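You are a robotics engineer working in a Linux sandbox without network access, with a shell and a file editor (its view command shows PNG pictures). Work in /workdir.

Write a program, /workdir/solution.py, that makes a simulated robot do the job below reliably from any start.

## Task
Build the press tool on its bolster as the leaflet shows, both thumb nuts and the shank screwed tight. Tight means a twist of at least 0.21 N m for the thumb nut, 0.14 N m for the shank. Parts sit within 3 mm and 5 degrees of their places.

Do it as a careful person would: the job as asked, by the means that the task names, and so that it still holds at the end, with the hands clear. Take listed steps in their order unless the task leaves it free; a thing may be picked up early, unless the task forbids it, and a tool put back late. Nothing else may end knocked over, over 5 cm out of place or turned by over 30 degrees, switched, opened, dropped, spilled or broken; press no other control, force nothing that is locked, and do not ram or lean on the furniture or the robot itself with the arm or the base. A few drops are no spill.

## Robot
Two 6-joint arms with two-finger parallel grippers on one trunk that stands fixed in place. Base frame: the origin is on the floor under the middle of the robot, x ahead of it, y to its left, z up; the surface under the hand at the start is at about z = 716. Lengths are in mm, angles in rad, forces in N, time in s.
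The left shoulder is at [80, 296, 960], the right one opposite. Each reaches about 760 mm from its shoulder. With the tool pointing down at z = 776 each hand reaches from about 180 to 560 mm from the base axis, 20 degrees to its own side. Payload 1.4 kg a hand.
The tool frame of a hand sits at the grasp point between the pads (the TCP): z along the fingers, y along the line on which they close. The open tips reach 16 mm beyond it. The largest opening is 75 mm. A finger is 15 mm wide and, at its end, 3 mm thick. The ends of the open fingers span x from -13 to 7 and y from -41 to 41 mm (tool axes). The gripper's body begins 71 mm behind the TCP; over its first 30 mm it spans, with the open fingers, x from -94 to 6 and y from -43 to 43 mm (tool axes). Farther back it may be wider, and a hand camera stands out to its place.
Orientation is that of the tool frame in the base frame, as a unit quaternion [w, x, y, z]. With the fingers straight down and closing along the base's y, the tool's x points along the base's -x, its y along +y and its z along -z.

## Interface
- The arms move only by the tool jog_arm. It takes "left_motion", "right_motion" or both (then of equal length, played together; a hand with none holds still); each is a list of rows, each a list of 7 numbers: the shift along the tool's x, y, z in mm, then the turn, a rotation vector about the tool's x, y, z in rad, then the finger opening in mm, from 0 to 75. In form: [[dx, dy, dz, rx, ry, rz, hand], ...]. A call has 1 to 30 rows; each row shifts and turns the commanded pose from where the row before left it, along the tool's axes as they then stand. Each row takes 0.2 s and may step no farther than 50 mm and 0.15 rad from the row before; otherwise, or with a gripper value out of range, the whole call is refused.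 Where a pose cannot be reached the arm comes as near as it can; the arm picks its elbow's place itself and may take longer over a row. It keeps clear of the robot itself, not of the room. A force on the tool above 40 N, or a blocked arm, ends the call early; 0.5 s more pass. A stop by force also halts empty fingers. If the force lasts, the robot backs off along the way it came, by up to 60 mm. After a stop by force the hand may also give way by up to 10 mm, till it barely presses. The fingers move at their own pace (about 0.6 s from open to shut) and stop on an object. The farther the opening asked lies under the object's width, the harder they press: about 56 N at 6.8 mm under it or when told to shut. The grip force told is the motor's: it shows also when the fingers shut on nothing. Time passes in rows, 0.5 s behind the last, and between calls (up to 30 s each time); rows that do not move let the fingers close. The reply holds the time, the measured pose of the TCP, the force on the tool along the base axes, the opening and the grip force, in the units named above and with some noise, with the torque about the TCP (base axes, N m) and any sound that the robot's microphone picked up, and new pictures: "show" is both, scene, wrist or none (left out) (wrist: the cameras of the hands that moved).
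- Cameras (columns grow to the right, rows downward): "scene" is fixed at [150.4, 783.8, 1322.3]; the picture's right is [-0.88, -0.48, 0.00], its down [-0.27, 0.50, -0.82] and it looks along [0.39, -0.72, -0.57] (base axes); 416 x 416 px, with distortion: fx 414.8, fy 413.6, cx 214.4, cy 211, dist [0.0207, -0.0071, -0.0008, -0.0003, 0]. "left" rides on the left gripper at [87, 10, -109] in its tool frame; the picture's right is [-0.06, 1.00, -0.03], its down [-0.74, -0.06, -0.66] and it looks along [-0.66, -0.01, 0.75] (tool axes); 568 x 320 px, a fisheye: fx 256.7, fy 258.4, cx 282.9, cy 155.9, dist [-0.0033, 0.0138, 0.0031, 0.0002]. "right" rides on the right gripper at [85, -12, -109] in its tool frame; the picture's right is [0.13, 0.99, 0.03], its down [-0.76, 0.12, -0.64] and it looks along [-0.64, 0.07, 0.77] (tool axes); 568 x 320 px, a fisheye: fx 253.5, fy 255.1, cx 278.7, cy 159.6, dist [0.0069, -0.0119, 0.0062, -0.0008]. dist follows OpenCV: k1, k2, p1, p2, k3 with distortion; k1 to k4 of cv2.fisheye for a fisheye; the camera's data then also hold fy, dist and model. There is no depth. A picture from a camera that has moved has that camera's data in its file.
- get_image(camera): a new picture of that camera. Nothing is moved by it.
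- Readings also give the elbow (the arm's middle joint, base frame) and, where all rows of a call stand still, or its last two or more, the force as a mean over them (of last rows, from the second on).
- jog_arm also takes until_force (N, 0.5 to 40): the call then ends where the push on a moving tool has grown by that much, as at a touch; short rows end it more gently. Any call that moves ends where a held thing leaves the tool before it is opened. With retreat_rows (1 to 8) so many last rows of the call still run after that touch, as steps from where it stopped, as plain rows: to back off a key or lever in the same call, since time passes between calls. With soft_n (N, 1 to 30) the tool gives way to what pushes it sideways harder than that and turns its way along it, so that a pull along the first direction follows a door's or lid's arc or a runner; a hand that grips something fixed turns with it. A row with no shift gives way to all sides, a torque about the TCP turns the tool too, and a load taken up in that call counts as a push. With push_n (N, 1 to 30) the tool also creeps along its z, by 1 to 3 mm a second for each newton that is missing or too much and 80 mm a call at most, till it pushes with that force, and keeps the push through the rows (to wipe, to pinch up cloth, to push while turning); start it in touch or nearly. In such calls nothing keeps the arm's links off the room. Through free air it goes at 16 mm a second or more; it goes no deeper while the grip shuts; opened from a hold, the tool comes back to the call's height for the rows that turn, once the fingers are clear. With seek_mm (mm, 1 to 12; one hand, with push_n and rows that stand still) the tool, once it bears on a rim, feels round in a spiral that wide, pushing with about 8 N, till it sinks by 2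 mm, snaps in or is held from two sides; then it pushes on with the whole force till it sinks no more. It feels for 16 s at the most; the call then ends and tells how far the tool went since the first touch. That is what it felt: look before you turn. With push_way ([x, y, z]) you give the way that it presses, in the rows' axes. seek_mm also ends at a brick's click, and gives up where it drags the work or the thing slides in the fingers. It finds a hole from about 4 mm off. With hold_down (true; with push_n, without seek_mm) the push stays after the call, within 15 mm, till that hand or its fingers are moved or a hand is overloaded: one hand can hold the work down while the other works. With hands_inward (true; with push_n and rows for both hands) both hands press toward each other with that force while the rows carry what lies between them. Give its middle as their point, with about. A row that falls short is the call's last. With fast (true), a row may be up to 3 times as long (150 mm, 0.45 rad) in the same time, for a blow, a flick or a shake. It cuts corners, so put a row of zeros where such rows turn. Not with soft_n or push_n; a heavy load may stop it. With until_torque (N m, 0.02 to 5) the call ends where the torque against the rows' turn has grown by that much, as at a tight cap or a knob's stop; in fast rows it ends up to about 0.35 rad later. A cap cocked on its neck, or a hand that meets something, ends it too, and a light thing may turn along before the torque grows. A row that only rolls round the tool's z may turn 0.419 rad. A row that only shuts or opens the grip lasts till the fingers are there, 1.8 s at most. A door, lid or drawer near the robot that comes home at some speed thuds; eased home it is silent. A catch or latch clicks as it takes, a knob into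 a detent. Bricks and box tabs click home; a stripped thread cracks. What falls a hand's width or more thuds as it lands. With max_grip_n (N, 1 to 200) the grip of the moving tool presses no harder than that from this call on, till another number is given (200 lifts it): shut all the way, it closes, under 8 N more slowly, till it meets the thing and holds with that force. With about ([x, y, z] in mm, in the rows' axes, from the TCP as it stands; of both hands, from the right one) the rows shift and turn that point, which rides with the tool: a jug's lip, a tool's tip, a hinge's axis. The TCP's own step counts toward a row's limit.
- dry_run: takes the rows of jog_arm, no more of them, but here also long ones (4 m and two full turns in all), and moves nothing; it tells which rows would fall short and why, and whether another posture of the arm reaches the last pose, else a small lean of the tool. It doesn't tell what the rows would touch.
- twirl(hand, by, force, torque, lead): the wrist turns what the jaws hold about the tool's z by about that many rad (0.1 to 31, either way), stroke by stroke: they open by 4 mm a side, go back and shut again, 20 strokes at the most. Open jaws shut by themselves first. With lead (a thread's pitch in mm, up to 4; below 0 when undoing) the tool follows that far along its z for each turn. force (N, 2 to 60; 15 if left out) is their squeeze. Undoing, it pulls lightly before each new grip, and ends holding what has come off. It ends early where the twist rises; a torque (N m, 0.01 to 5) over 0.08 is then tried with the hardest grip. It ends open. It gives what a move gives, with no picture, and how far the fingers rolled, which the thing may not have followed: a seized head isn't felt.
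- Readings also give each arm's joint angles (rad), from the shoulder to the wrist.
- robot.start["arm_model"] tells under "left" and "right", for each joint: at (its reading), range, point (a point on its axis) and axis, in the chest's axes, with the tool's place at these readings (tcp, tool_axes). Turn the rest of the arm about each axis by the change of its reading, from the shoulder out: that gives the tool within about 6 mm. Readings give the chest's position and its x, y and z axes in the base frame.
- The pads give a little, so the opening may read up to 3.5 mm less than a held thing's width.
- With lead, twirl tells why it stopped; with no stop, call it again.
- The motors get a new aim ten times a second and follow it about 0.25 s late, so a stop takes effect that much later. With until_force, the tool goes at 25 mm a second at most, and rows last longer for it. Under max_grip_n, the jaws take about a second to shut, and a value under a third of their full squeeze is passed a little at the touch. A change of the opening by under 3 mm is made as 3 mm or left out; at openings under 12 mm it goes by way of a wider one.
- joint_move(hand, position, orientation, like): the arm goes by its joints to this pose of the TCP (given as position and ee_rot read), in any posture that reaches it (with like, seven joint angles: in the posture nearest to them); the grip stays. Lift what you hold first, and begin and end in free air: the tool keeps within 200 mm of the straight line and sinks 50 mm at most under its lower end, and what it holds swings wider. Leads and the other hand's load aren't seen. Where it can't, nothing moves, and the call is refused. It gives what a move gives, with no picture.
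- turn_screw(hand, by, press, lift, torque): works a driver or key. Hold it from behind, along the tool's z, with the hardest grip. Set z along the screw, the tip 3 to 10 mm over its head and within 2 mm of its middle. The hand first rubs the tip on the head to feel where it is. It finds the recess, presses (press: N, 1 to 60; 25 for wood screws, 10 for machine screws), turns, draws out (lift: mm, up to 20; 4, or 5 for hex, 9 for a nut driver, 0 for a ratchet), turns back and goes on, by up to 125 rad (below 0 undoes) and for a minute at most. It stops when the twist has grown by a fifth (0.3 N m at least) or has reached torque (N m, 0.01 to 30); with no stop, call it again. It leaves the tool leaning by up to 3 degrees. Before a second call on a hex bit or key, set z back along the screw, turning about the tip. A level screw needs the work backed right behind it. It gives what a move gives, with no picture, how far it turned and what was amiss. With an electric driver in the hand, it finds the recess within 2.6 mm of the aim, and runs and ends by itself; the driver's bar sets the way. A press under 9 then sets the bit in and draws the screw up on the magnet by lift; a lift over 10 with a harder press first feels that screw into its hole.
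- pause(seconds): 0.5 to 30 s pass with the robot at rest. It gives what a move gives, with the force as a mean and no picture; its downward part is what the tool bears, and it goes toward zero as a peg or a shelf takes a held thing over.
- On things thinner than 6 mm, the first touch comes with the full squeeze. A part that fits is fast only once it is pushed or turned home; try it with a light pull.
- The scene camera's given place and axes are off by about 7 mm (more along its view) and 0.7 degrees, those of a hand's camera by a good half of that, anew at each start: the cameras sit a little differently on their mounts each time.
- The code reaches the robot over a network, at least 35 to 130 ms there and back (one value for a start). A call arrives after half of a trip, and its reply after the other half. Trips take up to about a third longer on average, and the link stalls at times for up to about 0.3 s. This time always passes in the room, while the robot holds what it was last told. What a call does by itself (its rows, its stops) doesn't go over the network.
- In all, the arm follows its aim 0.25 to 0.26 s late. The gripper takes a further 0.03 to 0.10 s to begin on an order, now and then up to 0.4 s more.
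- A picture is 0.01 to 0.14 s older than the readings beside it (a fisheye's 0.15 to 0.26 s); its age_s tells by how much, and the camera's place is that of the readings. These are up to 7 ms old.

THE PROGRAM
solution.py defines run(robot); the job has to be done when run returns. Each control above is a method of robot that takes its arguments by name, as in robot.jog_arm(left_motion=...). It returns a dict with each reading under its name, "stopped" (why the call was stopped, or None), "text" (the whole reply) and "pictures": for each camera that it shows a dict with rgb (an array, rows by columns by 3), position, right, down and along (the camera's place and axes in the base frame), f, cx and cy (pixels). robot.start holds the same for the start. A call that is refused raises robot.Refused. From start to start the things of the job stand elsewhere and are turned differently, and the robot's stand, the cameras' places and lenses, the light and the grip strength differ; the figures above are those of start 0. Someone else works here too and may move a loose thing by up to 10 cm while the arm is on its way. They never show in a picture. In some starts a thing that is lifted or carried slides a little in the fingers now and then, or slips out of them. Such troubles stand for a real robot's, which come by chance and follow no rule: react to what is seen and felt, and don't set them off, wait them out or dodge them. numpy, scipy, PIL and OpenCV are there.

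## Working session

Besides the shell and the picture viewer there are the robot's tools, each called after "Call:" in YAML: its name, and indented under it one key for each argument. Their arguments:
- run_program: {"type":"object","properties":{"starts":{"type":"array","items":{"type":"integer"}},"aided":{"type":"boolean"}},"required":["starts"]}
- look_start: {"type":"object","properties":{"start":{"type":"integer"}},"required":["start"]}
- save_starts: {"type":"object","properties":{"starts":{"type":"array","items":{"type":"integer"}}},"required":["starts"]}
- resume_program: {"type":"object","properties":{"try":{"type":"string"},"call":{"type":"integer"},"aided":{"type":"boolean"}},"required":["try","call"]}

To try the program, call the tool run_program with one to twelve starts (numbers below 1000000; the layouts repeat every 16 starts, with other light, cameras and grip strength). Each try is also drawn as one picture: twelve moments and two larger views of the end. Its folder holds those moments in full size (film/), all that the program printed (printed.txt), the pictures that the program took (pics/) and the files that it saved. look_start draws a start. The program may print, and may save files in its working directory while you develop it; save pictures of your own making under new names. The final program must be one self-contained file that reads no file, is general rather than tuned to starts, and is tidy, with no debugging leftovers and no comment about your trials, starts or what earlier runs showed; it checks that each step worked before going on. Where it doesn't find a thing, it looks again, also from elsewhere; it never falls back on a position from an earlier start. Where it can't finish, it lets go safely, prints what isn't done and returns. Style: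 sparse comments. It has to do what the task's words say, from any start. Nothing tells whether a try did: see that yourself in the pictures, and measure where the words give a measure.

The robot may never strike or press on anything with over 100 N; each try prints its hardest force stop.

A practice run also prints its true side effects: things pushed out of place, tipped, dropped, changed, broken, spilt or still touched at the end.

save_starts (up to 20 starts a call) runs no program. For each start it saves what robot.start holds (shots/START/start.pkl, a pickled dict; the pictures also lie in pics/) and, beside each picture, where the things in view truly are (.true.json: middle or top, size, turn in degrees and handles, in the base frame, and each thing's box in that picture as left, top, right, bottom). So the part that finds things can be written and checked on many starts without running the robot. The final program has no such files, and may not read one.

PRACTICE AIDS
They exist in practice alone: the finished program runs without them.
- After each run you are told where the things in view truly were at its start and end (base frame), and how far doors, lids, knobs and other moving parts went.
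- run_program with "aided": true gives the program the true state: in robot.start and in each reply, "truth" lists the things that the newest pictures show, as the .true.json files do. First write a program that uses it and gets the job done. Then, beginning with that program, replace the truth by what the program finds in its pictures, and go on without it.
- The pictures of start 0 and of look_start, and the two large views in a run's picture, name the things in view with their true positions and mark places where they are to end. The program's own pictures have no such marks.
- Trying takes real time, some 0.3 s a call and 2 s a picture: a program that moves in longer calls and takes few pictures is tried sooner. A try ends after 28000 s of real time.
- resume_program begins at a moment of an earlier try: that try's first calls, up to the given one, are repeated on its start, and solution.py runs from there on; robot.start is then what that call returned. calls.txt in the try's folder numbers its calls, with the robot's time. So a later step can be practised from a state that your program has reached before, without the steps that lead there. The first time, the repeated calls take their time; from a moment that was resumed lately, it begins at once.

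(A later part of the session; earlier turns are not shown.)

```bash
cd /workdir && cat src/b_view.py src/c_model.py
```

```text
# ---------------------------------------------------------------- pictures

class View:
    """A fisheye picture with the camera's pose T and the solids that block its sight."""

    def __init__(self, picture, T, blockers=()):
        self.rgb = np.asarray(picture["rgb"], np.float32)
        self.focal = np.array([picture["f"], picture["fy"]])
        self.middle = np.array([picture["cx"], picture["cy"]])
        self.lens = np.array(picture["dist"])[3::-1]
        self.T = T
        self.blockers = list(blockers)

    @property
    def eye(self):
        return self.T[:3, 3]

    def stretch(self, angle):
        return 1 + angle ** 2 * np.polyval(self.lens, angle ** 2)

    def pixels(self, points):
        p = (points - self.eye) @ self.T[:3, :3]
        r = norm(p[..., :2]) + 1e-9
        angle = np.arctan2(r, p[..., 2]).clip(0, 1.4)
        return p[..., :2] * (angle * self.stretch(angle) / r)[..., None] * self.focal + self.middle

    def on_level(self, pixels, z=0.0):
        p = (pixels - self.middle) / self.focal
        angle = norm(p)
        for _ in range(8):
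            angle = norm(p) / self.stretch(angle)
        rays = np.concatenate([unit(p) * np.sin(angle)[..., None], np.cos(angle)[..., None]], -1) @ self.T[:3, :3].T
        return self.eye + rays * ((z - self.eye[2]) / rays[..., 2])[..., None]

    def inside(self, pixels, margin=3):
        size = np.array(self.rgb.shape[1::-1])
        framed = ((pixels > margin) & (pixels < size - 1 - margin)).all(-1)
        return framed & (norm(pixels - self.middle) < size[0] / 2 - 10 - margin)

    def sees(self, points, others=(), grow=1.2):
        seen = self.inside(self.pixels(points))
        if not seen.any():
            return seen
        rays = unit(points - self.eye)
        for solid in [*self.blockers, *others]:
            near = seen & (norm(cross(rays, solid.centre - self.eye)) < solid.radius + 2 * abs(grow))
            if near.any():
                seen[near] = ~solid.hides(self.eye, points[near], grow)
        return seen

    def sample(self, pixels, image=None):
        pixels = np.asarray(pixels, np.float32)
        return cv2.remap(self.rgb if image is None else image, pixels[..., 0], pixels[..., 1],
                         cv2.INTER_CUBIC, borderMode=cv2.BORDER_REPLICATE)

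    def open_pixels(self):
        """1 where the picture shows the room rather than the hand or the lens's rim."""
        rows, cols = np.indices(self.rgb.shape[:2])
        mask = self.inside(np.dstack([cols, rows]), 1).astype(np.uint8)
        steps = np.linspace(0, 1, 5)[:, None, None, None]
        for solid in self.blockers:
            points = (solid.points[:, None] * steps + solid.points * (1 - steps)).reshape(-1, 3)
            cv2.fillConvexPoly(mask, cv2.convexHull(self.pixels(points).round().astype(np.int32)), 0)
        return cv2.erode(mask, np.ones((7, 7))).astype(np.float32)

    def plan(self, corner, shape, z=0.0, step=1.0):
        """The picture laid onto a level grid (rows along x), and where that is valid."""
        coarse = np.indices((shape[0] // 4, shape[1] // 4)) * 4 + 1.5
        points = np.dstack([corner[0] + coarse[0] * step, corner[1] + coarse[1] * step, 0 * coarse[0] + z])
        pixels = cv2.resize(self.pixels(points).astype(np.float32), shape[::-1], interpolation=cv2.INTER_LINEAR)
        laid = self.sample(pixels, np.dstack([self.rgb, self.open_pixels()]))
        return laid[..., :3].clip(0, 255), laid[..., 3] > 0.9

    def normals(self, points, tangents):
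        pixels = self.pixels(points)
        along = unit(self.pixels(points + 0.1 * tangents) - pixels)
        return pixels, along[..., ::-1] * [1, -1]

    def contrast(self, pixels, normals, reach):
        """Relative colour change across the outline, every half pixel within reach of it."""
        steps = np.arange(-int(2 * reach) - 2, int(2 * reach) + 3) / 2
        line = pixels[:, None] + steps[:, None] * normals[:, None]
        aside = 0.6 * normals[:, None, ::-1] * [1, -1]
        colour = (self.sample(line + aside) + self.sample(line - aside)) / 2
        change = norm(colour[:, 4:] + colour[:, 3:-1] - colour[:, 1:-3] - colour[:, :-4]) / 1.5
        return steps[2:-2], change / (norm(colour).mean(1, keepdims=True) + 30)

    def edges(self, pixels, normals, reach):
        """How far along each normal the likeliest edge lies, and how far to trust it."""
        steps, change = self.contrast(pixels, normals, reach + 0.5)
        before, here, after = change[:, :-2], change[:, 1:-1], change[:, 2:]
        merit = np.sqrt(here) * ((here >= before) & (here > after)) * np.exp(-0.7 * (steps[1:-1] / reach) ** 2)
        best = np.arange(len(pixels)), merit.argmax(1)
        bend = np.maximum(2 * here[best] - before[best] - after[best], 1e-6)
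        where = steps[1:-1][best[1]] + (0.25 * (after[best] - before[best]) / bend).clip(-0.5, 0.5)
        return where, ((here[best] - 0.04) / 0.16).clip(0, 1) * (merit[best] > 0)


def fit_outlines(outlines, spread, reaches=(4, 3, 2, 1.5, 1.5)):
    """Fits parameters of zero mean and the given spread to the edges in pictures.

    outlines(x) lists (view, points, tangents, points as a function of x) for what is in sight at x.
    Returns x, its covariance and the share of the outline that lies on edges.
    """
    spread = np.array(spread, float)
    x = np.zeros(len(spread))
    prior = np.diag(spread ** -2)
    information, share = prior, 0.0
    for reach in reaches:
        slopes, misses, trusts = [], [], []
        for view, points, tangents, model in outlines(x):
            if len(points):
                pixels, normals = view.normals(points, tangents)
                miss, trust = view.edges(pixels, normals, reach)
                moved = view.pixels(np.array([model(x + d) for d in np.diag(spread * 1e-3)]))
                slopes.append(((moved - pixels) * normals).sum(-1).T / (spread * 1e-3))
                misses.append(miss)
                trusts.append(trust)
        if not slopes:
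            return x, np.linalg.inv(prior), 0.0
        J, miss, trust = np.vstack(slopes), np.concatenate(misses), np.concatenate(trusts)
        step = 0 * x
        for width in np.linspace(reach, 0.3 * reach, 5):
            weight = 2 * trust / (1 + ((miss - J @ step) / width) ** 2) ** 2
            information = (J.T * weight) @ J + prior
            step = np.linalg.solve(information, (J.T * weight) @ miss - prior @ x)
        x = x + step
        share = np.mean(np.minimum(2 * trust, 1) * (abs(miss - J @ step) < 0.8))
    return x, np.linalg.inv(information), share


# ---------------------------------------------------------------- the arm's model

JOINTS = [0, 1, 3, 4, 5, 6]
MIDWAY = np.array([0, 0.5, 1.5, 1.1, 1.57, 0])
FRICTION = np.array([7, 28, 17, 13, 14, 14]) * 1e-3  # how far a joint trails its command
BENCH_HEIGHT = 720.0
TIP = 15.5

# Rows: joint offset, give under weight, give under drive, gear error, slack, then base and flange pose.
ERROR_MEAN = 1e-3 * np.array([[0] * 6, [0, 0, 2.8, 5.7, 3, 0], [-3.2, -1.5, -1.7, -1.3, -2.6, -2.7],
                              [1, 10, 8, 4, 3, -2], [0, 0, 0, 1.7, 2.3, 0], [0, 0, 0, 0, -18, 0], [0] * 6])
ERROR_SPREAD = 1e-3 * np.array([[50] * 6, [0.1, 2, 3, 5, 4, 0.1], [0.7] * 6, [4, 10, 10, 8, 6, 3],
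                                [0.1, 0.1, 0.1, 1, 1, 0.1], [12e3, 12e3, 15e3, 15, 15, 1], [5e3, 5e3, 7e3, 12, 12, 12]])

# A finger's outline as its camera sees it, with y counted from the pad.
FINGER_OUTLINE = np.array([[-40.8, 0, -34.3], [-8.3, 0, 14.5], [4.8, 0, 15.1], [7.3, 1.85, 12.0],
                           [7.3, 6.6, -14.8], [6.9, 19.2, -44.0], [8.5, 22.8, -57.3]])
FINGER = [[(x, y, TIP) for x in (-8.5, 6) for y in (0, 2.5)] + [(x, y, -15) for x in (-28, 7) for y in (0, 7)],
          [(x, y, -15) for x in (-28, 7) for y in (0, 7)]
          + [(7, 20, -44), (-48, 14, -44), *corners((-62, 8), (0, 23), (-58, -71))],
          corners((-94, -60), (0, 12), (-58, -71))]
FINGERS = {side: [Solid(np.array(points) * [1, side, 1]) for points in FINGER] for side in (1, -1)}


def camera_pose(picture):
    return frame(picture["position"], rot(rotvec(np.array([picture[k] for k in ("right", "down", "along")]).T)))


class ArmModel:
    """Where the tool is read to be, and where it truly is, for given motor angles."""

    def __init__(self, side, start):
        given = start["arm_model"][side]
        chest = np.array(start["chest position"]) - BENCH_HEIGHT * Z
        self.side = side
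        self.zero = np.array(given["at"])[JOINTS]
        self.limits = np.array(given["range"])[JOINTS].T
        self.pivots = np.array(given["point"])[JOINTS] + chest
        self.axes = unit(np.array(given["axis"])[JOINTS])
        self.home = frame(given["tcp"] + chest, rot(rotvec(np.array(given["tool_axes"]).T)))
        self.mount = inv(self.home) @ frame(-BENCH_HEIGHT * Z) @ camera_pose(start["pictures"][side])
        self.base = self.pivots[0] * [1, 1, 0]
        self.error = ERROR_MEAN.copy()
        self.error_cov = np.diag(ERROR_SPREAD.ravel() ** 2)
        self.bias = np.zeros(6)
        eye = self.mount[:3, 3]
        self.housing = [Solid(corners((-94, 10), (-43, 43), (-66, -101))),
                        Solid(corners((-90, -10), (-34, 34), (-101, -200)))]
        self.camera = [Solid(corners((-14, 14), (-14, 14), (-28, 0))).at(self.mount),
                       Solid(corners((-12, eye[0] + 8), (eye[1] - 8, eye[1] + 8), (eye[2] - 22, eye[2] - 3)))]

    def chain(self, q):
        """The tool's pose as read, its Jacobian and the joints' places."""
        R, t = np.eye(3), np.zeros(3)
        axes, pivots = np.empty((2, 6, 3))
        for i, (axis, pivot, angle) in enumerate(zip(self.axes, self.pivots, q - self.zero)):
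            axes[i], pivots[i] = R @ axis, R @ pivot + t
            R = R @ rot(axis * angle)
            t = pivots[i] - R @ pivot
        T = frame(t, R) @ self.home
        return T, np.vstack([cross(axes, T[:3, 3] - pivots).T, axes.T]), pivots

    def error_terms(self, q, lead):
        T, J, pivots = self.chain(q)
        centres = np.vstack([(pivots[1:4] + pivots[2:5]) / 2, pivots[5] + 30 * T[:3, 2]])
        borne = np.array([1.5, 1.0, 0.5, 1.1]) * (np.array([1, 2, 3, 5]) >= np.arange(6)[:, None])
        levers = borne @ centres - borne.sum(1)[:, None] * pivots
        weight = 9.81e-3 * (cross(levers, -Z) * J[3:].T).sum(1)
        return np.array([np.ones(6), weight, 2 * np.arcsinh(lead / FRICTION / 2), q - MIDWAY, np.tanh(10 * weight)])

    def true_pose(self, q, lead=0.0, slopes=False):
        """The tool's true pose; lead is how far the joints' commands are ahead of them."""
        terms = self.error_terms(q, lead)
        T, J, pivots = self.chain(q + (self.error[:5] * terms).sum(0))
        base, flange = self.error[5:]
        T = nudged(T, base[:3], base[3:], pivots[0]) @ frame(flange[:3], rot(flange[3:]))
        if not slopes:
            return nudged(T, self.bias[:3], self.bias[3:])
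        by_base = np.eye(6)
        by_base[:3, 3:] = cross(np.eye(3), T[:3, 3] - pivots[0]).T
        return T, np.hstack([*(J * term for term in terms), by_base, np.kron(np.eye(2), T[:3, :3])])

    def solve(self, T, seed=None, lead=0.0):
        """Motor angles that truly put the tool at T, or None."""
        if seed is None:
            seed = np.array([self.axes[0, 2] * heading(T[:3, 3] - self.base), 0.8, 1.3, 1.0, 1.57, 0])
            seed[5] = -self.axes[5] @ self.home[:3, 2] * wrap(heading(-T[:3, 0]) - heading(T[:3, 3] - self.base))
        q, aim = np.array(seed, float), T
        for _ in range(4):
            for _ in range(12):
                now, J, _ = self.chain(q)
                scale = np.array([1, 1, 1, 250, 250, 250])
                miss, J = offset(now, aim) * scale, J * scale[:, None]
                if norm(miss) < 0.02:
                    break
                q += np.linalg.solve(J.T @ J + 4 * np.eye(6), J.T @ miss).clip(-0.5, 0.5)
                q[2] = max(q[2], 0.3)
            else:
                return None
            true = self.true_pose(q, lead)
            if norm(offset(true, T) * scale) < 0.1:
                break
            aim = T @ inv(true) @ now
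        return q

    def leeway(self, q):
        """How far the nearest joint is from its limit, or the elbow from straight."""
        return -1.0 if q is None else min((q - self.limits[0]).min(), (self.limits[1] - q).min(), q[2] - 0.42)

    def hand(self, gap):
        return [solid.at(frame(side * gap / 2 * Y)) for side in (1, -1) for solid in FINGERS[side]] + self.housing

    def fit_mount(self, pictures):
        """Corrects the camera's place on the hand from (picture, opening) pairs."""
        def outline(gap, x):
            ends = [(FINGER_OUTLINE + (gap + 0.6 + x[6]) / 2 * Y) * [1, side, 1] for side in (1, -1)]
            lines = [segment(a, b, 2.2) for e in ends for a, b in list(zip(e, e[1:]))[0 if gap > 30 else 2:]]
            points, tangents = (np.vstack(column) for column in zip(*lines))
            return carry(nudged(np.eye(4), x[:3], x[3:6], self.mount[:3, 3]), points), tangents

        views = [(View(picture, self.mount), gap) for picture, gap in pictures]
        x, _, share = fit_outlines(
            lambda x: [(view, *outline(gap, x), lambda y, gap=gap: outline(gap, y)[0]) for view, gap in views],
            [4, 3, 4, 0.005, 0.005, 0.005, 0.3], (14, 10, 7, 5, 3, 2, 2, 1.5))
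        if share > 0.55:
            self.mount = inv(nudged(np.eye(4), x[:3], x[3:6], self.mount[:3, 3])) @ self.mount
        return share > 0.55
```

```bash
cd /workdir && cat src/d_calib.py exp/off.py exp/t1.py exp/mont.py exp/base1.py
```

```text
# ---------------------------------------------------------------- calibration on the bench's knots

PLAN_CORNER, PLAN_SHAPE = np.array([60, -700]), (840, 1440)
WOBBLE = np.array([0.6, 0.6, 0.5, 0.002, 0.002, 0.002])  # what the arm's model leaves unexplained


def blur(image, sigma):
    return cv2.GaussianBlur(image, (0, 0), sigma)


def find_knots(view):
    """Pixels of small dark spots with plain wood all round."""
    rgb, valid = view.plan(PLAN_CORNER, PLAN_SHAPE)
    log = np.log(rgb + 6)
    light = log[..., :2].mean(-1)
    smooth, warmth = blur(light, 1.8), blur(log[..., 0] - log[..., 2], 2)
    spot = blur(light, 4.5) - smooth
    valid = cv2.erode(valid.astype(np.uint8), np.ones((23, 23)), borderValue=0) > 0
    rows, cols = np.nonzero((spot == cv2.dilate(spot, np.ones((9, 9)))) & (spot > 0.014) & (spot < 0.25) & valid)
    ring = (9 * spokes(24)).round().astype(int)
    found = []
    for i, j in zip(rows, cols):
        around = i + ring[:, 0], j + ring[:, 1]
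        ray = np.array([*(PLAN_CORNER + [i, j]), 0]) - view.eye
        if (np.ptp(smooth[around]) > min(0.3, 7 * spot[i, j]) or smooth[around].min() < smooth[i, j] + 0.015
                or warmth[around].min() < 0.12 or np.ptp(warmth[around]) > 0.2
                or norm(ray) > 560 or -ray[2] < 0.4 * norm(ray)):
            continue
        s = spot[i - 1:i + 2, j - 1:j + 2]
        twist = (s[0, 2] + s[2, 0] - s[0, 0] - s[2, 2]) / 4
        bend = np.array([[2 * s[1, 1] - s[0, 1] - s[2, 1], twist], [twist, 2 * s[1, 1] - s[1, 0] - s[1, 2]]])
        weak, strong = np.linalg.eigvalsh(bend)
        if weak > strong / 4.5:
            shift = np.linalg.solve(bend, [s[2, 1] - s[0, 1], s[1, 2] - s[1, 0]]) / 2
            found.append([*(PLAN_CORNER + [i, j] + shift), 0])
    return view.pixels(np.array(found).reshape(-1, 3))


def match_spots(a, b):
    """Index pairs of the spots that two roughly aligned plans have in common."""
    i, j = np.nonzero(norm(a[:, None] - b) < 55)
    if len(i) < 8:
        return []
    best = []
    for angle, scale in itertools.product(np.linspace(-0.13, 0.13, 11), np.linspace(0.91, 1.09, 7)):
        shifts = b[j] - scale * (a[i] - a[i].mean(0)) @ rot(angle * Z)[:2, :2]
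        agree = max(cKDTree(shifts).query_ball_point(shifts, 3.5), key=len)
        best = max(best, agree, key=len)
    i, j = i[best], j[best]
    for tolerance in (4, 3, 2, 1.5):
        H = cv2.findHomography(a[i], b[j], cv2.RANSAC, tolerance)[0] if len(i) >= 7 else None
        if H is None:
            return []
        miss, nearest = cKDTree(b).query(cv2.perspectiveTransform(a[None], H)[0])
        i = np.flatnonzero(miss < tolerance)
        j = nearest[i]
    return list(zip(i, j)) if len(i) >= 10 else []


class Shot(View):
    """A hand camera's picture with the arm's state when it was taken."""

    def __init__(self, picture, arm, q, lead, gap):
        super().__init__(picture, None)
        self.arm, self.q, self.lead, self.gap = arm, q, lead, gap
        self.wobble = np.zeros(6)
        self.settle()
        self.knots = find_knots(self)

    def settle(self):
        T, self.slopes = self.arm.true_pose(self.q, self.lead, slopes=True)
        self.tool = nudged(T, self.wobble[:3], self.wobble[3:])
        self.T = self.tool @ self.arm.mount
        self.blockers = [solid.at(self.tool) for solid in self.arm.hand(self.gap)]

    def sightings(self, which, marks, width):
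        """Weighted pixel misses of knots, and their slopes by the tool's pose and by the marks."""
        marks = np.column_stack([marks, np.zeros(len(marks))])
        pixels = self.pixels(marks)
        miss = self.knots[which] - pixels
        weight = (3 / (1 + (norm(miss) / width) ** 2))[:, None]
        by_mark = np.stack([(self.pixels(marks + 0.01 * e) - pixels) * 100 * weight for e in np.eye(3)], -1)
        by_pose = np.concatenate([-by_mark, cross(by_mark, (marks - self.tool[:3, 3])[:, None])], -1)
        return (miss * weight).ravel(), by_pose.reshape(-1, 6), by_mark[..., :2]


def adjust(shots, links, rounds, width):
    """Bundle adjustment of the arms' errors and the linked knots; returns the knots' places."""
    arms = list(dict.fromkeys(shot.arm for shot in shots))
    places = np.vstack([shot.on_level(shot.knots)[:, :2] for shot in shots])
    graph = sparse.coo_matrix((np.ones(len(links)), np.array(links).T), (len(places),) * 2)
    label = connected_components(graph, directed=False)[1]
    kept = np.flatnonzero(np.bincount(label) >= 2)
    marks = np.array([np.median(places[label == k], 0) for k in kept])
    labels = np.split(label, np.cumsum([len(shot.knots) for shot in shots])[:-1])
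    n = ERROR_MEAN.size
    spread = np.concatenate([ERROR_SPREAD.ravel()] * len(arms) + [WOBBLE] * len(shots) + [np.full(marks.size, 50)])
    first_shot, first_mark = n * len(arms), len(spread) - marks.size
    for narrow in np.geomspace(width, 0.6, rounds):
        state = np.concatenate([(arm.error - ERROR_MEAN).ravel() for arm in arms]
                               + [shot.wobble for shot in shots] + [np.zeros(marks.size)])
        H, g = np.diag(spread ** -2), -state / spread ** 2
        for k, (shot, seen) in enumerate(zip(shots, labels)):
            which = np.flatnonzero(np.isin(seen, kept))
            index = np.searchsorted(kept, seen[which])
            miss, by_pose, by_mark = shot.sightings(which, marks[index], narrow)
            J = np.zeros((len(miss), len(spread)))
            J[:, n * arms.index(shot.arm):][:, :n] = by_pose @ shot.slopes
            J[:, first_shot + 6 * k:][:, :6] = by_pose
            for row, m in enumerate(index):
                J[2 * row:2 * row + 2, first_mark + 2 * m:][:, :2] = by_mark[row]
            H, g = H + J.T @ J, g + J.T @ miss
        step = np.linalg.solve(H, g)
        marks += step[first_mark:].reshape(-1, 2)
        for k, arm in enumerate(arms):
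            arm.error += step[n * k:][:n].reshape(-1, 6)
        for k, shot in enumerate(shots):
            shot.wobble += step[first_shot + 6 * k:][:6]
            shot.settle()
    covariance = np.linalg.inv(H[:first_mark, :first_mark])
    for k, arm in enumerate(arms):
        arm.error_cov = covariance[n * k:, n * k:][:n, :n]
    return marks


def calibrate(shots):
    """Calibrates the arms on their pictures; returns the map of knots."""
    first = np.cumsum([0] + [len(shot.knots) for shot in shots])
    places = [shot.on_level(shot.knots)[:, :2].copy() for shot in shots]
    links = [(first[a] + i, first[b] + j) for a in range(len(shots)) for b in range(a)
             for i, j in match_spots(places[a], places[b])]
    if len(links) < 30:
        raise Trouble("the bench shows too few marks to calibrate on")
    adjust(shots, links, 12, 25)
    places = [shot.on_level(shot.knots)[:, :2].copy() for shot in shots]
    links += [(first[a] + i, first[b] + j) for a in range(len(shots)) for b in range(a)
              if shots[a].arm is not shots[b].arm for i, j in match_spots(places[a], places[b])]
    marks = adjust(shots, links, 8, 25)
    for radius in (3, 2, 1.5):
        tree = cKDTree(np.vstack([shot.on_level(shot.knots) for shot in shots]))
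        marks = adjust(shots, sorted(tree.query_pairs(radius)), 4, radius)
    return marks


def locate(shot, marks, slack=1.0):
    """Refines a shot's pose on the map of knots; unless slack is raised, its arm's model learns from it."""
    arm = shot.arm
    own = np.diag((WOBBLE * slack) ** 2)
    prior = np.linalg.inv(shot.slopes @ arm.error_cov @ shot.slopes.T + own)
    tree, which = cKDTree(marks), []
    for radius in (7, 5, 3, 2, 1.5, 1.5):
        gap, nearest = tree.query(shot.on_level(shot.knots)[:, :2])
        which = np.flatnonzero(gap < radius)
        miss, J, _ = shot.sightings(which, marks[nearest[which]], 0.4 * radius)
        shot.wobble += np.linalg.solve(J.T @ J + prior, J.T @ miss - prior @ shot.wobble)
        shot.settle()
    if slack == 1 and len(which) >= 6:
        gain = arm.error_cov @ shot.slopes.T @ prior
        learnt = gain @ shot.wobble
        arm.error += learnt.reshape(-1, 6)
        arm.error_cov = arm.error_cov - gain @ (np.linalg.inv(prior) - np.linalg.inv(J.T @ J + prior)) @ gain.T
        shot.wobble -= shot.slopes @ learnt
    arm.bias = shot.wobble.copy()
    return len(which)


# offline helpers: load sources, build calibrated surveys
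import pickle,glob,sys,time,json,os
sys.path.insert(0,'/workdir/exp')
from mont import mont
for f in sorted(glob.glob('/workdir/src/[a-y]_*.py')): exec(compile(open(f).read(),f,'exec'))
np.set_printoptions(precision=2,suppress=True,linewidth=200)
def readq(arm,o):
    q=np.array(o[arm.side+'_joint angles'])[JOINTS];T,J,_=arm.chain(q)
    w=np.array([10,10,10,1e3,1e3,1e3]);m=offset(T,frame(o[arm.side+'_position']-BENCH_HEIGHT*Z,quat_matrix(o[arm.side+'_ee_rot'])))*w;J=J*w[:,None]
    return q+np.linalg.solve(J.T@J+1e6*np.eye(6),J.T@m)
def load_survey(s,fresh=False):
    fn=f'/workdir/exp/cache/s{s}.pkl'
    if os.path.exists(fn) and not fresh: return pickle.load(open(fn,'rb'))
    log=pickle.load(open(f'/workdir/runs/006_start{s}/log.pkl','rb'));st=log[0][2];shots=[];arms=[]
    for h in('left','right'):
        arm=ArmModel(h,st);V=[];arms.append(arm)
        for n,k,o in log:
            if 'left_position' in o: last=o
            if n=='get_image' and k['camera']==h: V.append((o['pictures'][h],last))
        assert arm.fit_mount([(V[i][0],V[i][1][h+'_finger_gap']) for i in(2,3,7,8,9)])
        for p,o in V:
            if o[h+'_finger_gap']<5:
                q=readq(arm,o);shots.append(Shot(p,arm,q,o['qc'][h]-q,0))
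    marks=calibrate(shots)
    os.makedirs('/workdir/exp/cache',exist_ok=True)
    r=(arms,shots,marks,st['truth']);pickle.dump(r,open(fn,'wb'));return r
def u8(a,g=1.): return (255*(np.clip(a,0,255)/255)**g).astype(np.uint8)[...,::-1].copy()
from off import *
for s in map(int,sys.argv[1:]):
    t=time.time();arms,shots,marks,truth=load_survey(s,True)
    tr=cKDTree(marks);d=[tr.query(v.on_level(v.knots)[:,:2])[0] for v in shots]
    print(s,round(time.time()-t),len(marks),'inl',[int((x<1.5).sum()) for x in d],'med',np.median(np.concatenate(d)).round(2),'wob',np.std([v.wobble for v in shots],0)*[1,1,1,1e3,1e3,1e3])
    print('    ',arms[0].error[5]*[1,1,1,1e3,1e3,1e3],arms[1].error[5]*[1,1,1,1e3,1e3,1e3])
import sys,cv2,numpy as np,os
def mont(files,out,scale=1.6,cols=2,rot=True,crop=None):
    ims=[]
    for f in files:
        im=cv2.imread(f) if isinstance(f,str) else f
        if rot: im=im[::-1,::-1]
        if crop: im=im[crop[1]:crop[3],crop[0]:crop[2]]
        im=cv2.resize(np.ascontiguousarray(im),None,fx=scale,fy=scale,interpolation=cv2.INTER_CUBIC)
        if isinstance(f,str): cv2.putText(im,os.path.basename(f)[:-4],(5,18),0,0.6,(0,255,255),1)
        ims.append(im)
    H=max(i.shape[0] for i in ims);W=max(i.shape[1] for i in ims)
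    ims=[cv2.copyMakeBorder(i,0,H-i.shape[0],0,W-i.shape[1],0) for i in ims]
    while len(ims)%cols: ims.append(ims[0]*0)
    cv2.imwrite(out,np.vstack([np.hstack(ims[i:i+cols]) for i in range(0,len(ims),cols)]))
if __name__=='__main__':
    mont(sys.argv[4:],sys.argv[1],float(sys.argv[2]),int(sys.argv[3]))
import numpy as np
from scipy.spatial.transform import Rotation as Ro
def quatR(q): return Ro.from_quat([q[1],q[2],q[3],q[0]]).as_matrix()
def rv(v):
    v=np.asarray(v,float);a=np.linalg.norm(v)
    if a<1e-12: return np.eye(3)
    x,y,z=v/a;K=np.array([[0,-z,y],[z,0,-x],[-y,x,0]])
    return np.eye(3)+np.sin(a)*K+(1-np.cos(a))*K@K
def logR(R): return Ro.from_matrix(R).as_rotvec()
J6=[0,1,3,4,5,6]
class Kin:
    def __init__(s,start,h):
        m=start['arm_model'][h]; c=np.array([0,0,960.])
        s.at=np.array(m['at'])[J6]; s.pt=np.array(m['point'])[J6]+c; s.ax=np.array(m['axis'])[J6]
        s.ax/=np.linalg.norm(s.ax,axis=1)[:,None]
        s.rng=np.array(m['range'])[J6]; s.tcp=np.array(m['tcp'])+c; s.R=Ro.from_matrix(np.array(m['tool_axes']).T).as_matrix()
    def fk(s,q,jac=False):
        R=np.eye(3);t=np.zeros(3);A=[];P=[]
        for i in range(6):
            A.append(R@s.ax[i]);P.append(R@s.pt[i]+t)
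            Ri=rv(s.ax[i]*(q[i]-s.at[i])); t=t+R@(s.pt[i]-Ri@s.pt[i]); R=R@Ri
        p=R@s.tcp+t;R=R@s.R
        if not jac: return p,R
        A=np.array(A);P=np.array(P)
        return p,R,np.vstack([np.cross(A,p-P).T,A.T]),P
    def ik(s,p,R,q):
        q=np.array(q,float)
        for i in range(50):
            pp,RR,J,_=s.fk(q,True)
            e=np.r_[p-pp,logR(R@RR.T)*300];J[3:]*=300
            if np.linalg.norm(e)<1e-3:break
            q+=np.linalg.solve(J.T@J+np.eye(6)*1,J.T@e).clip(-.3,.3)
        return q
import pickle,time
np.set_printoptions(precision=1,suppress=True,linewidth=200)
DOWN=np.diag([-1.,1,-1])
def toolR(yaw,tilt=0.,side=0.): return rv([0,0,yaw])@rv([0,-tilt,0])@rv([side,0,0])@DOWN
class Rig:
    def __init__(s,robot):
        s.r=robot; s.last=robot.start; s.log=[('start',{},robot.start)]
        s.K={h:Kin(robot.start,h) for h in('left','right')}
        s.qc={h:s.K[h].at.copy() for h in s.K}
        s.gap={h:75 for h in s.K}
    def pose(s,h): return np.array(s.last[h+'_position']),quatR(s.last[h+'_ee_rot'])
    def q(s,h):
        q=np.array(s.last[h+'_joint angles'])[J6]; p,R=s.pose(h)
        pp,RR,J,_=s.K[h].fk(q,True)
        A=np.vstack([J[:3]/0.1,J[3:]/0.001,np.eye(6)/0.001]);b=np.r_[(p-pp)/0.1,logR(R@RR.T)/0.001,np.zeros(6)]
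        return q+np.linalg.lstsq(A,b,rcond=None)[0]
    def call(s,name,**k):
        t=time.time()
        o=getattr(s.r,name)(**k)
        o['wall']=time.time()-t; o['qc']={h:s.qc[h].copy() for h in s.qc}
        s.log.append((name,k,o))
        if 'left_position' in o: s.last=o
        if o['stopped']: print('STOP',name,o['stopped'])
        return o
    def path(s,h,qs,wait=0,**k):
        rows=[];K=s.K[h]
        for q in qs:
            q0=s.qc[h];p0,R0=K.fk(q0);p1,R1=K.fk(q)
            n=int(max(1,np.ceil(np.linalg.norm(p1-p0)/35),np.ceil(np.linalg.norm(logR(R0.T@R1))/0.11),np.ceil(abs(q-q0).max()/0.2)))
            for i in range(1,n+1):
                p1,R1=K.fk(q0+(q-q0)*i/n)
                rows.append([*map(float,R0.T@(p1-p0)),*map(float,logR(R0.T@R1)),s.gap[h]]);p0,R0=p1,R1
            s.qc[h]=np.array(q)
        rows+=[[0]*6+[s.gap[h]]]*wait
        for i in range(0,len(rows),30):
            o=s.call('jog_arm',**{h+'_motion':rows[i:i+30]},**k)
        return o
    def ik(s,h,p,R): return s.K[h].ik(np.array(p,float),R,s.qc[h])
    def ok(s,h,q): return (q>s.K[h].rng[:,0]+0.06).all() and (q<s.K[h].rng[:,1]-0.06).all() and q[2]>0.6
    def pic(s,c): return s.call('get_image',camera=c)
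    def save(s): pickle.dump(s.log,open('log.pkl','wb'))
```

View /workdir/start0/pics/000_scene.png

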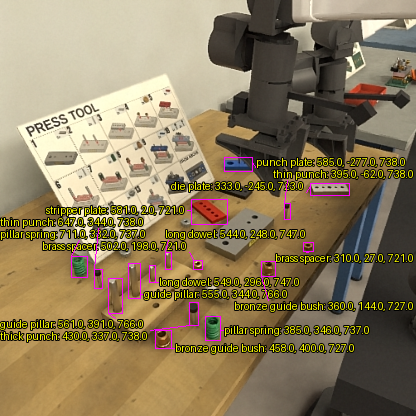

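```bash
cd /workdir && head -c 5000 truths.txt; ls runs runs/006_start0 runs/006_start0/pics | head -80; cat solution.py | tail -40
```

```text
start 0 [150.4, 783.8, 1322.3]
   brass spacer [310.0, 27.0, 721.0] [20.0, 20.0, 9.0] 138.0 0 [716.0, 725.0]
   brass spacer [502.0, 198.0, 721.0] [20.0, 20.0, 9.0] 85.0 0 [716.0, 725.0]
   bronze guide bush [360.0, 144.0, 727.0] [28.0, 28.0, 22.0] 112.0 0 [716.0, 738.0]
   bronze guide bush [458.0, 400.0, 727.0] [28.0, 28.0, 22.0] 145.0 0 [716.0, 738.0]
   die plate [333.0, -245.0, 723.0] [96.0, 45.0, 13.0] -152.0 0 [716.0, 729.0]
   guide pillar [555.0, 344.0, 766.0] [15.0, 15.0, 93.0] 171.0 0 [720.0, 813.0]
   guide pillar [561.0, 391.0, 766.0] [15.0, 15.0, 93.0] -12.0 0 [720.0, 813.0]
   long dowel [544.0, 248.0, 747.0] [9.0, 9.0, 54.0] 20.0 0 [720.0, 774.0]
   long dowel [549.0, 296.0, 747.0] [9.0, 9.0, 54.0] 9.0 0 [720.0, 774.0]
   pillar spring [385.0, 346.0, 737.0] [25.0, 25.0, 41.0] 147.0 0 [716.0, 757.0]
   pillar spring [711.0, 332.0, 737.0] [25.0, 25.0, 41.0] -89.0 0 [716.0, 757.0]
   punch plate [585.0, -277.0, 738.0] [163.0, 45.0, 45.0] 27.0 0 [716.0, 761.0]
   stripper plate [581.0, 2.0, 721.0] [96.0, 45.0, 9.0] 153.0 0 [716.0, 725.0]
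   thick punch [430.0, 337.0, 738.0] [16.0, 16.0, 45.0] 84.0 0 [716.0, 761.0]
   thin punch [395.0, -62.0, 738.0] [13.0, 13.0, 45.0] -150.0 0 [716.0, 761.0]
   thin punch [647.0, 344.0, 738.0] [13.0, 13.0, 45.0] -115.0 0 [716.0, 761.0]
start 1 [238.8, -758.5, 1872.2]
   brass spacer [251.0, 40.0, 729.0] [21.0, 21.0, 10.0] -151.0 0 [724.0, 734.0]
   brass spacer [346.0, 457.0, 729.0] [21.0, 21.0, 10.0] 178.0 0 [724.0, 734.0]
   bronze guide bush [178.0, 532.0, 736.0] [29.0, 29.0, 23.0] -171.0 0 [724.0, 747.0]
   bronze guide bush [263.0, 267.0, 736.0] [29.0, 29.0, 23.0] 142.0 0 [724.0, 747.0]
   die plate [608.0, -226.0, 731.0] [101.0, 47.0, 14.0] 29.0 0 [724.0, 738.0]
   guide pillar [437.0, 401.0, 777.0] [15.0, 15.0, 97.0] -110.0 0 [728.0, 825.0]
   guide pillar [445.0, 351.0, 777.0] [15.0, 15.0, 97.0] 96.0 0 [728.0, 825.0]
   long dowel [452.0, 301.0, 756.0] [10.0, 10.0, 56.0] -36.0 0 [728.0, 784.0]
   long dowel [459.0, 251.0, 756.0] [10.0, 10.0, 56.0] 140.0 0 [728.0, 784.0]
   pillar spring [460.0, 102.0, 745.0] [27.0, 27.0, 43.0] -177.0 0 [724.0, 767.0]
   pillar spring [536.0, 470.0, 745.0] [27.0, 27.0, 43.0] -113.0 0 [724.0, 767.0]
   punch plate [421.0, -216.0, 747.0] [171.0, 47.0, 47.0] -76.0 0 [724.0, 771.0]
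   stripper plate [295.0, -287.0, 729.0] [101.0, 47.0, 10.0] 137.0 0 [724.0, 734.0]
   thick punch [500.0, 213.0, 747.0] [17.0, 17.0, 47.0] -43.0 0 [724.0, 771.0]
   thin punch [512.0, 19.0, 747.0] [13.0, 13.0, 47.0] -95.0 0 [724.0, 771.0]
   thin punch [539.0, 50.0, 747.0] [13.0, 13.0, 47.0] 48.0 0 [724.0, 771.0]
start 2 [-189.6, 838.7, 2188.6]
   brass spacer [656.0, 32.0, 732.0] [21.0, 21.0, 10.0] 73.0 0 [727.0, 736.0]
   brass spacer [726.0, 150.0, 732.0] [21.0, 21.0, 10.0] -97.0 0 [727.0, 736.0]
   bronze guide bush [389.0, 130.0, 738.0] [29.0, 29.0, 23.0] -163.0 0 [727.0, 750.0]
   bronze guide bush [427.0, 295.0, 738.0] [29.0, 29.0, 23.0] -71.0 0 [727.0, 750.0]
   die plate [384.0, 29.0, 733.0] [101.0, 47.0, 14.0] -88.0 0 [727.0, 740.0]
   guide pillar [607.0, 237.0, 779.0] [15.0, 15.0, 97.0] -81.0 0 [731.0, 828.0]
   guide pillar [615.0, 188.0, 779.0] [15.0, 15.0, 97.0] 110.0 0 [731.0, 828.0]
   long dowel [624.0, 138.0, 759.0] [10.0, 10.0, 56.0] -122.0 0 [731.0, 787.0]
   long dowel [633.0, 88.0, 759.0] [10.0, 10.0, 56.0] 67.0 0 [731.0, 787.0]
   pillar spring [515.0, 275.0, 748.0] [27.0, 27.0, 43.0] 73.0 0 [727.0, 769.0]
   pillar spring [785.0, 249.0, 748.0] [27.0, 27.0, 43.0] -27.0 0 [727.0, 769.0]
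   punch plate [560.0, -398.0, 750.0] [171.0, 47.0, 47.0] 135.0 0 [727.0, 773.0]
   stripper plate [388.0, -497.0, 732.0] [101.0, 47.0, 10.0] 174.0 0 [727.0, 736.0]
   thick punch [569.0, -268.0, 750.0] [17.0, 17.0, 47.0] 59.0 0 [727.0, 773.0]
   thin punch [455.0, 78.0, 750.0] [13.0, 13.0, 47.0] -87.0 0 [727.0, 773.0]
   thin punch [534.0, 346.0, 750.0] [13.0, 13.0, 47.0] 41.0 0 [727.0, 773.0]
start 3 [67.4, 865.3, 1060.5]
   brass spacer [308.0, -96.0, 730.0] [21.0, 21.0, 10.0] 166.0 0 [725.0, 735.0]
   brass spacer [482.0, 405.0, 730.0] [21.0, 21.0, 10.0] -101.0 0 [725.0, 735.0]
   bronze guide bush [298.0, -10.0, 737.0] [29.0, 29.0, 23.0] -71.0 0 [726.0, 749.0]
   bronze guide bush [348.0, 77.0, 737.0] [29.0, 29.0, 23.0] -23.0 0 [726.0, 749.0]
   die plate [336.0, -216.0, 732.0] [100.0, 46.0, 14.0] 169.0 0 [725.0, 739.0]
   guide pillar [530.0, 224.0, 778.0] [15.0, 15.0, 97.0] -147.0 0 [729.0, 826.0]
   guide pillar [536.0, 274.0, 778.0] [15.0, 15.0, 97.0] -174.0 0 [729.0, 826.0]
   long dowel [518.0, 124.0, 757.0] [9.0, 9.0, 56.0] 137.0 0 [729.0, 785.0]
   long dowel [524.0, 174.0, 757.0] [9.0, 9.0, 56.0] 16.0 0 [729.0, 785.0]
   pillar spring [383.0, 283.0, 747.0] [26.0, 26.0, 42.0] 174.0 0 [726.0, 768.0]
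   pillar spring [534.0, 340.0, 747.0] [26.0, 26.0, 42.0] -39.0 0 [726.0, 768.0]
   punch plate [443.0, -381.0, 749.0] [170.0, 46.0, 46.0] -168.0 0 [725.0, 772.0]
   stripper plate [452.0, -166.0, 730.0] [100.0, 46.0, 10.0] 6.0 0 [725.runs:
002_start0
004_start0
004_start1
005_start0
005_start7
006_start0
006_start1
006_start10
006_start11
006_start2
006_start3
006_start4
006_start5
006_start6
006_start7
006_start8
006_start9

runs/006_start0:
calls.txt
film
film.png
log.pkl
pics
printed.txt
solution.py
t0.txt
t1.txt

runs/006_start0/pics:
000_left.json
000_left.png
000_right.json
000_right.png
000_scene.json
000_scene.png
004_left.json
004_left.png
006_left.json
006_left.png
008_left.json
008_left.png
011_left.json
011_left.png
013_left.json
013_left.png
016_left.json
016_left.png
018_left.json
018_left.png
021_left.json
021_left.png
023_left.json
023_left.png
025_left.json
025_left.png
028_left.json
028_left.png
030_left.json
030_left.png
033_left.json
033_left.png
035_left.json
035_left.png
038_left.json
038_left.png
040_left.json
040_left.png
044_right.json
044_right.png
046_right.json
046_right.png
049_right.json
049_right.png
051_right.json
051_right.png
053_right.json
053_right.png
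056_right.json
        if o['stopped']: print('STOP',name,o['stopped'])
        return o
    def path(s,h,qs,wait=0,**k):
        rows=[];K=s.K[h]
        for q in qs:
            q0=s.qc[h];p0,R0=K.fk(q0);p1,R1=K.fk(q)
            n=int(max(1,np.ceil(np.linalg.norm(p1-p0)/35),np.ceil(np.linalg.norm(logR(R0.T@R1))/0.11),np.ceil(abs(q-q0).max()/0.2)))
            for i in range(1,n+1):
                p1,R1=K.fk(q0+(q-q0)*i/n)
                rows.append([*map(float,R0.T@(p1-p0)),*map(float,logR(R0.T@R1)),s.gap[h]]);p0,R0=p1,R1
            s.qc[h]=np.array(q)
        rows+=[[0]*6+[s.gap[h]]]*wait
        for i in range(0,len(rows),30):
            o=s.call('jog_arm',**{h+'_motion':rows[i:i+30]},**k)
        return o
    def ik(s,h,p,R): return s.K[h].ik(np.array(p,float),R,s.qc[h])
    def ok(s,h,q): return (q>s.K[h].rng[:,0]+0.06).all() and (q<s.K[h].rng[:,1]-0.06).all() and q[2]>0.6
    def pic(s,c): return s.call('get_image',camera=c)
    def save(s): pickle.dump(s.log,open('log.pkl','wb'))
V=[(250,420,885,.3,-.5,0),(260,230,885,-.2,-.5,.15),(270,40,875,-.1,-.45,-.1),(390,0,875,-1.4,-.05,.1),(470,70,875,.4,0,-.1),(400,170,900,-.4,-.2,0),(390,330,875,.9,-.2,.2),(380,480,885,0,-.2,-.1),(510,400,875,-.7,-.05,0),(520,220,875,.1,.1,.1),(470,50,880,-.5,.15,0),(380,120,880,.8,0,0)]
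def run(robot):
    g=Rig(robot)
    open('t0.txt','w').write(str(time.time()))
    try:
        g.path('right',[g.ik('right',[200,-500,950],toolR(-0.9))])
        for h,sg in (('left',1),('right',-1)):
            K=g.K[h]
            for n,(x,y,z,a,t,s) in enumerate(V):
                q=g.ik(h,[x,sg*y,z],toolR(sg*a,t,sg*s))
                if not g.ok(h,q): print('bad',h,n,q); continue
                g.gap[h]=0
                g.path(h,[q],wait=2); g.pic(h)
                if n in (1,5):
                    for gap in (75,35):
                        g.gap[h]=gap; g.path(h,[],wait=3); g.pic(h)
            g.path(h,[g.ik(h,[200,sg*500,950],toolR(sg*0.9))])
        g.pic('scene')
    finally:
        g.save()
        open('t1.txt','w').write(str(time.time()))
```

```bash
cd /workdir/exp && export OMP_NUM_THREADS=1 && python mont.py /tmp/m.png 1.5 2 ../runs/006_start1/pics/{021,028,033,035,038,040}_left.png
```

```text
[ WARN:0@0.053] global loadsave.cpp:275 findDecoder imread_('../runs/006_start1/pics/038_left.png'): can't open/read file: check file path/integrity
Traceback (most recent call last):
  File "/workdir/exp/mont.py", line 16, in <module>
    mont(sys.argv[4:],sys.argv[1],float(sys.argv[2]),int(sys.argv[3]))
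    ~~~~^^^^^^^^^^^^^^^^^^^^^^^^^^^^^^^^^^^^^^^^^^^^^^^^^^^^^^^^^^^^^^
  File "/workdir/exp/mont.py", line 6, in mont
    if rot: im=im[::-1,::-1]
               ~~^^^^^^^^^^^
TypeError: 'NoneType' object is not subscriptable
```

View /tmp/m.png

```text
The path /tmp/m.png does not exist. Please provide a valid path.
```

```bash
cd /workdir/exp && export OMP_NUM_THREADS=1 && python mont.py /tmp/m.png 1.5 2 $(ls ../runs/006_start1/pics/*_left.png | sed -n '7p;8p;11p;14p;15p;16p')
```

```text
(no output)
```

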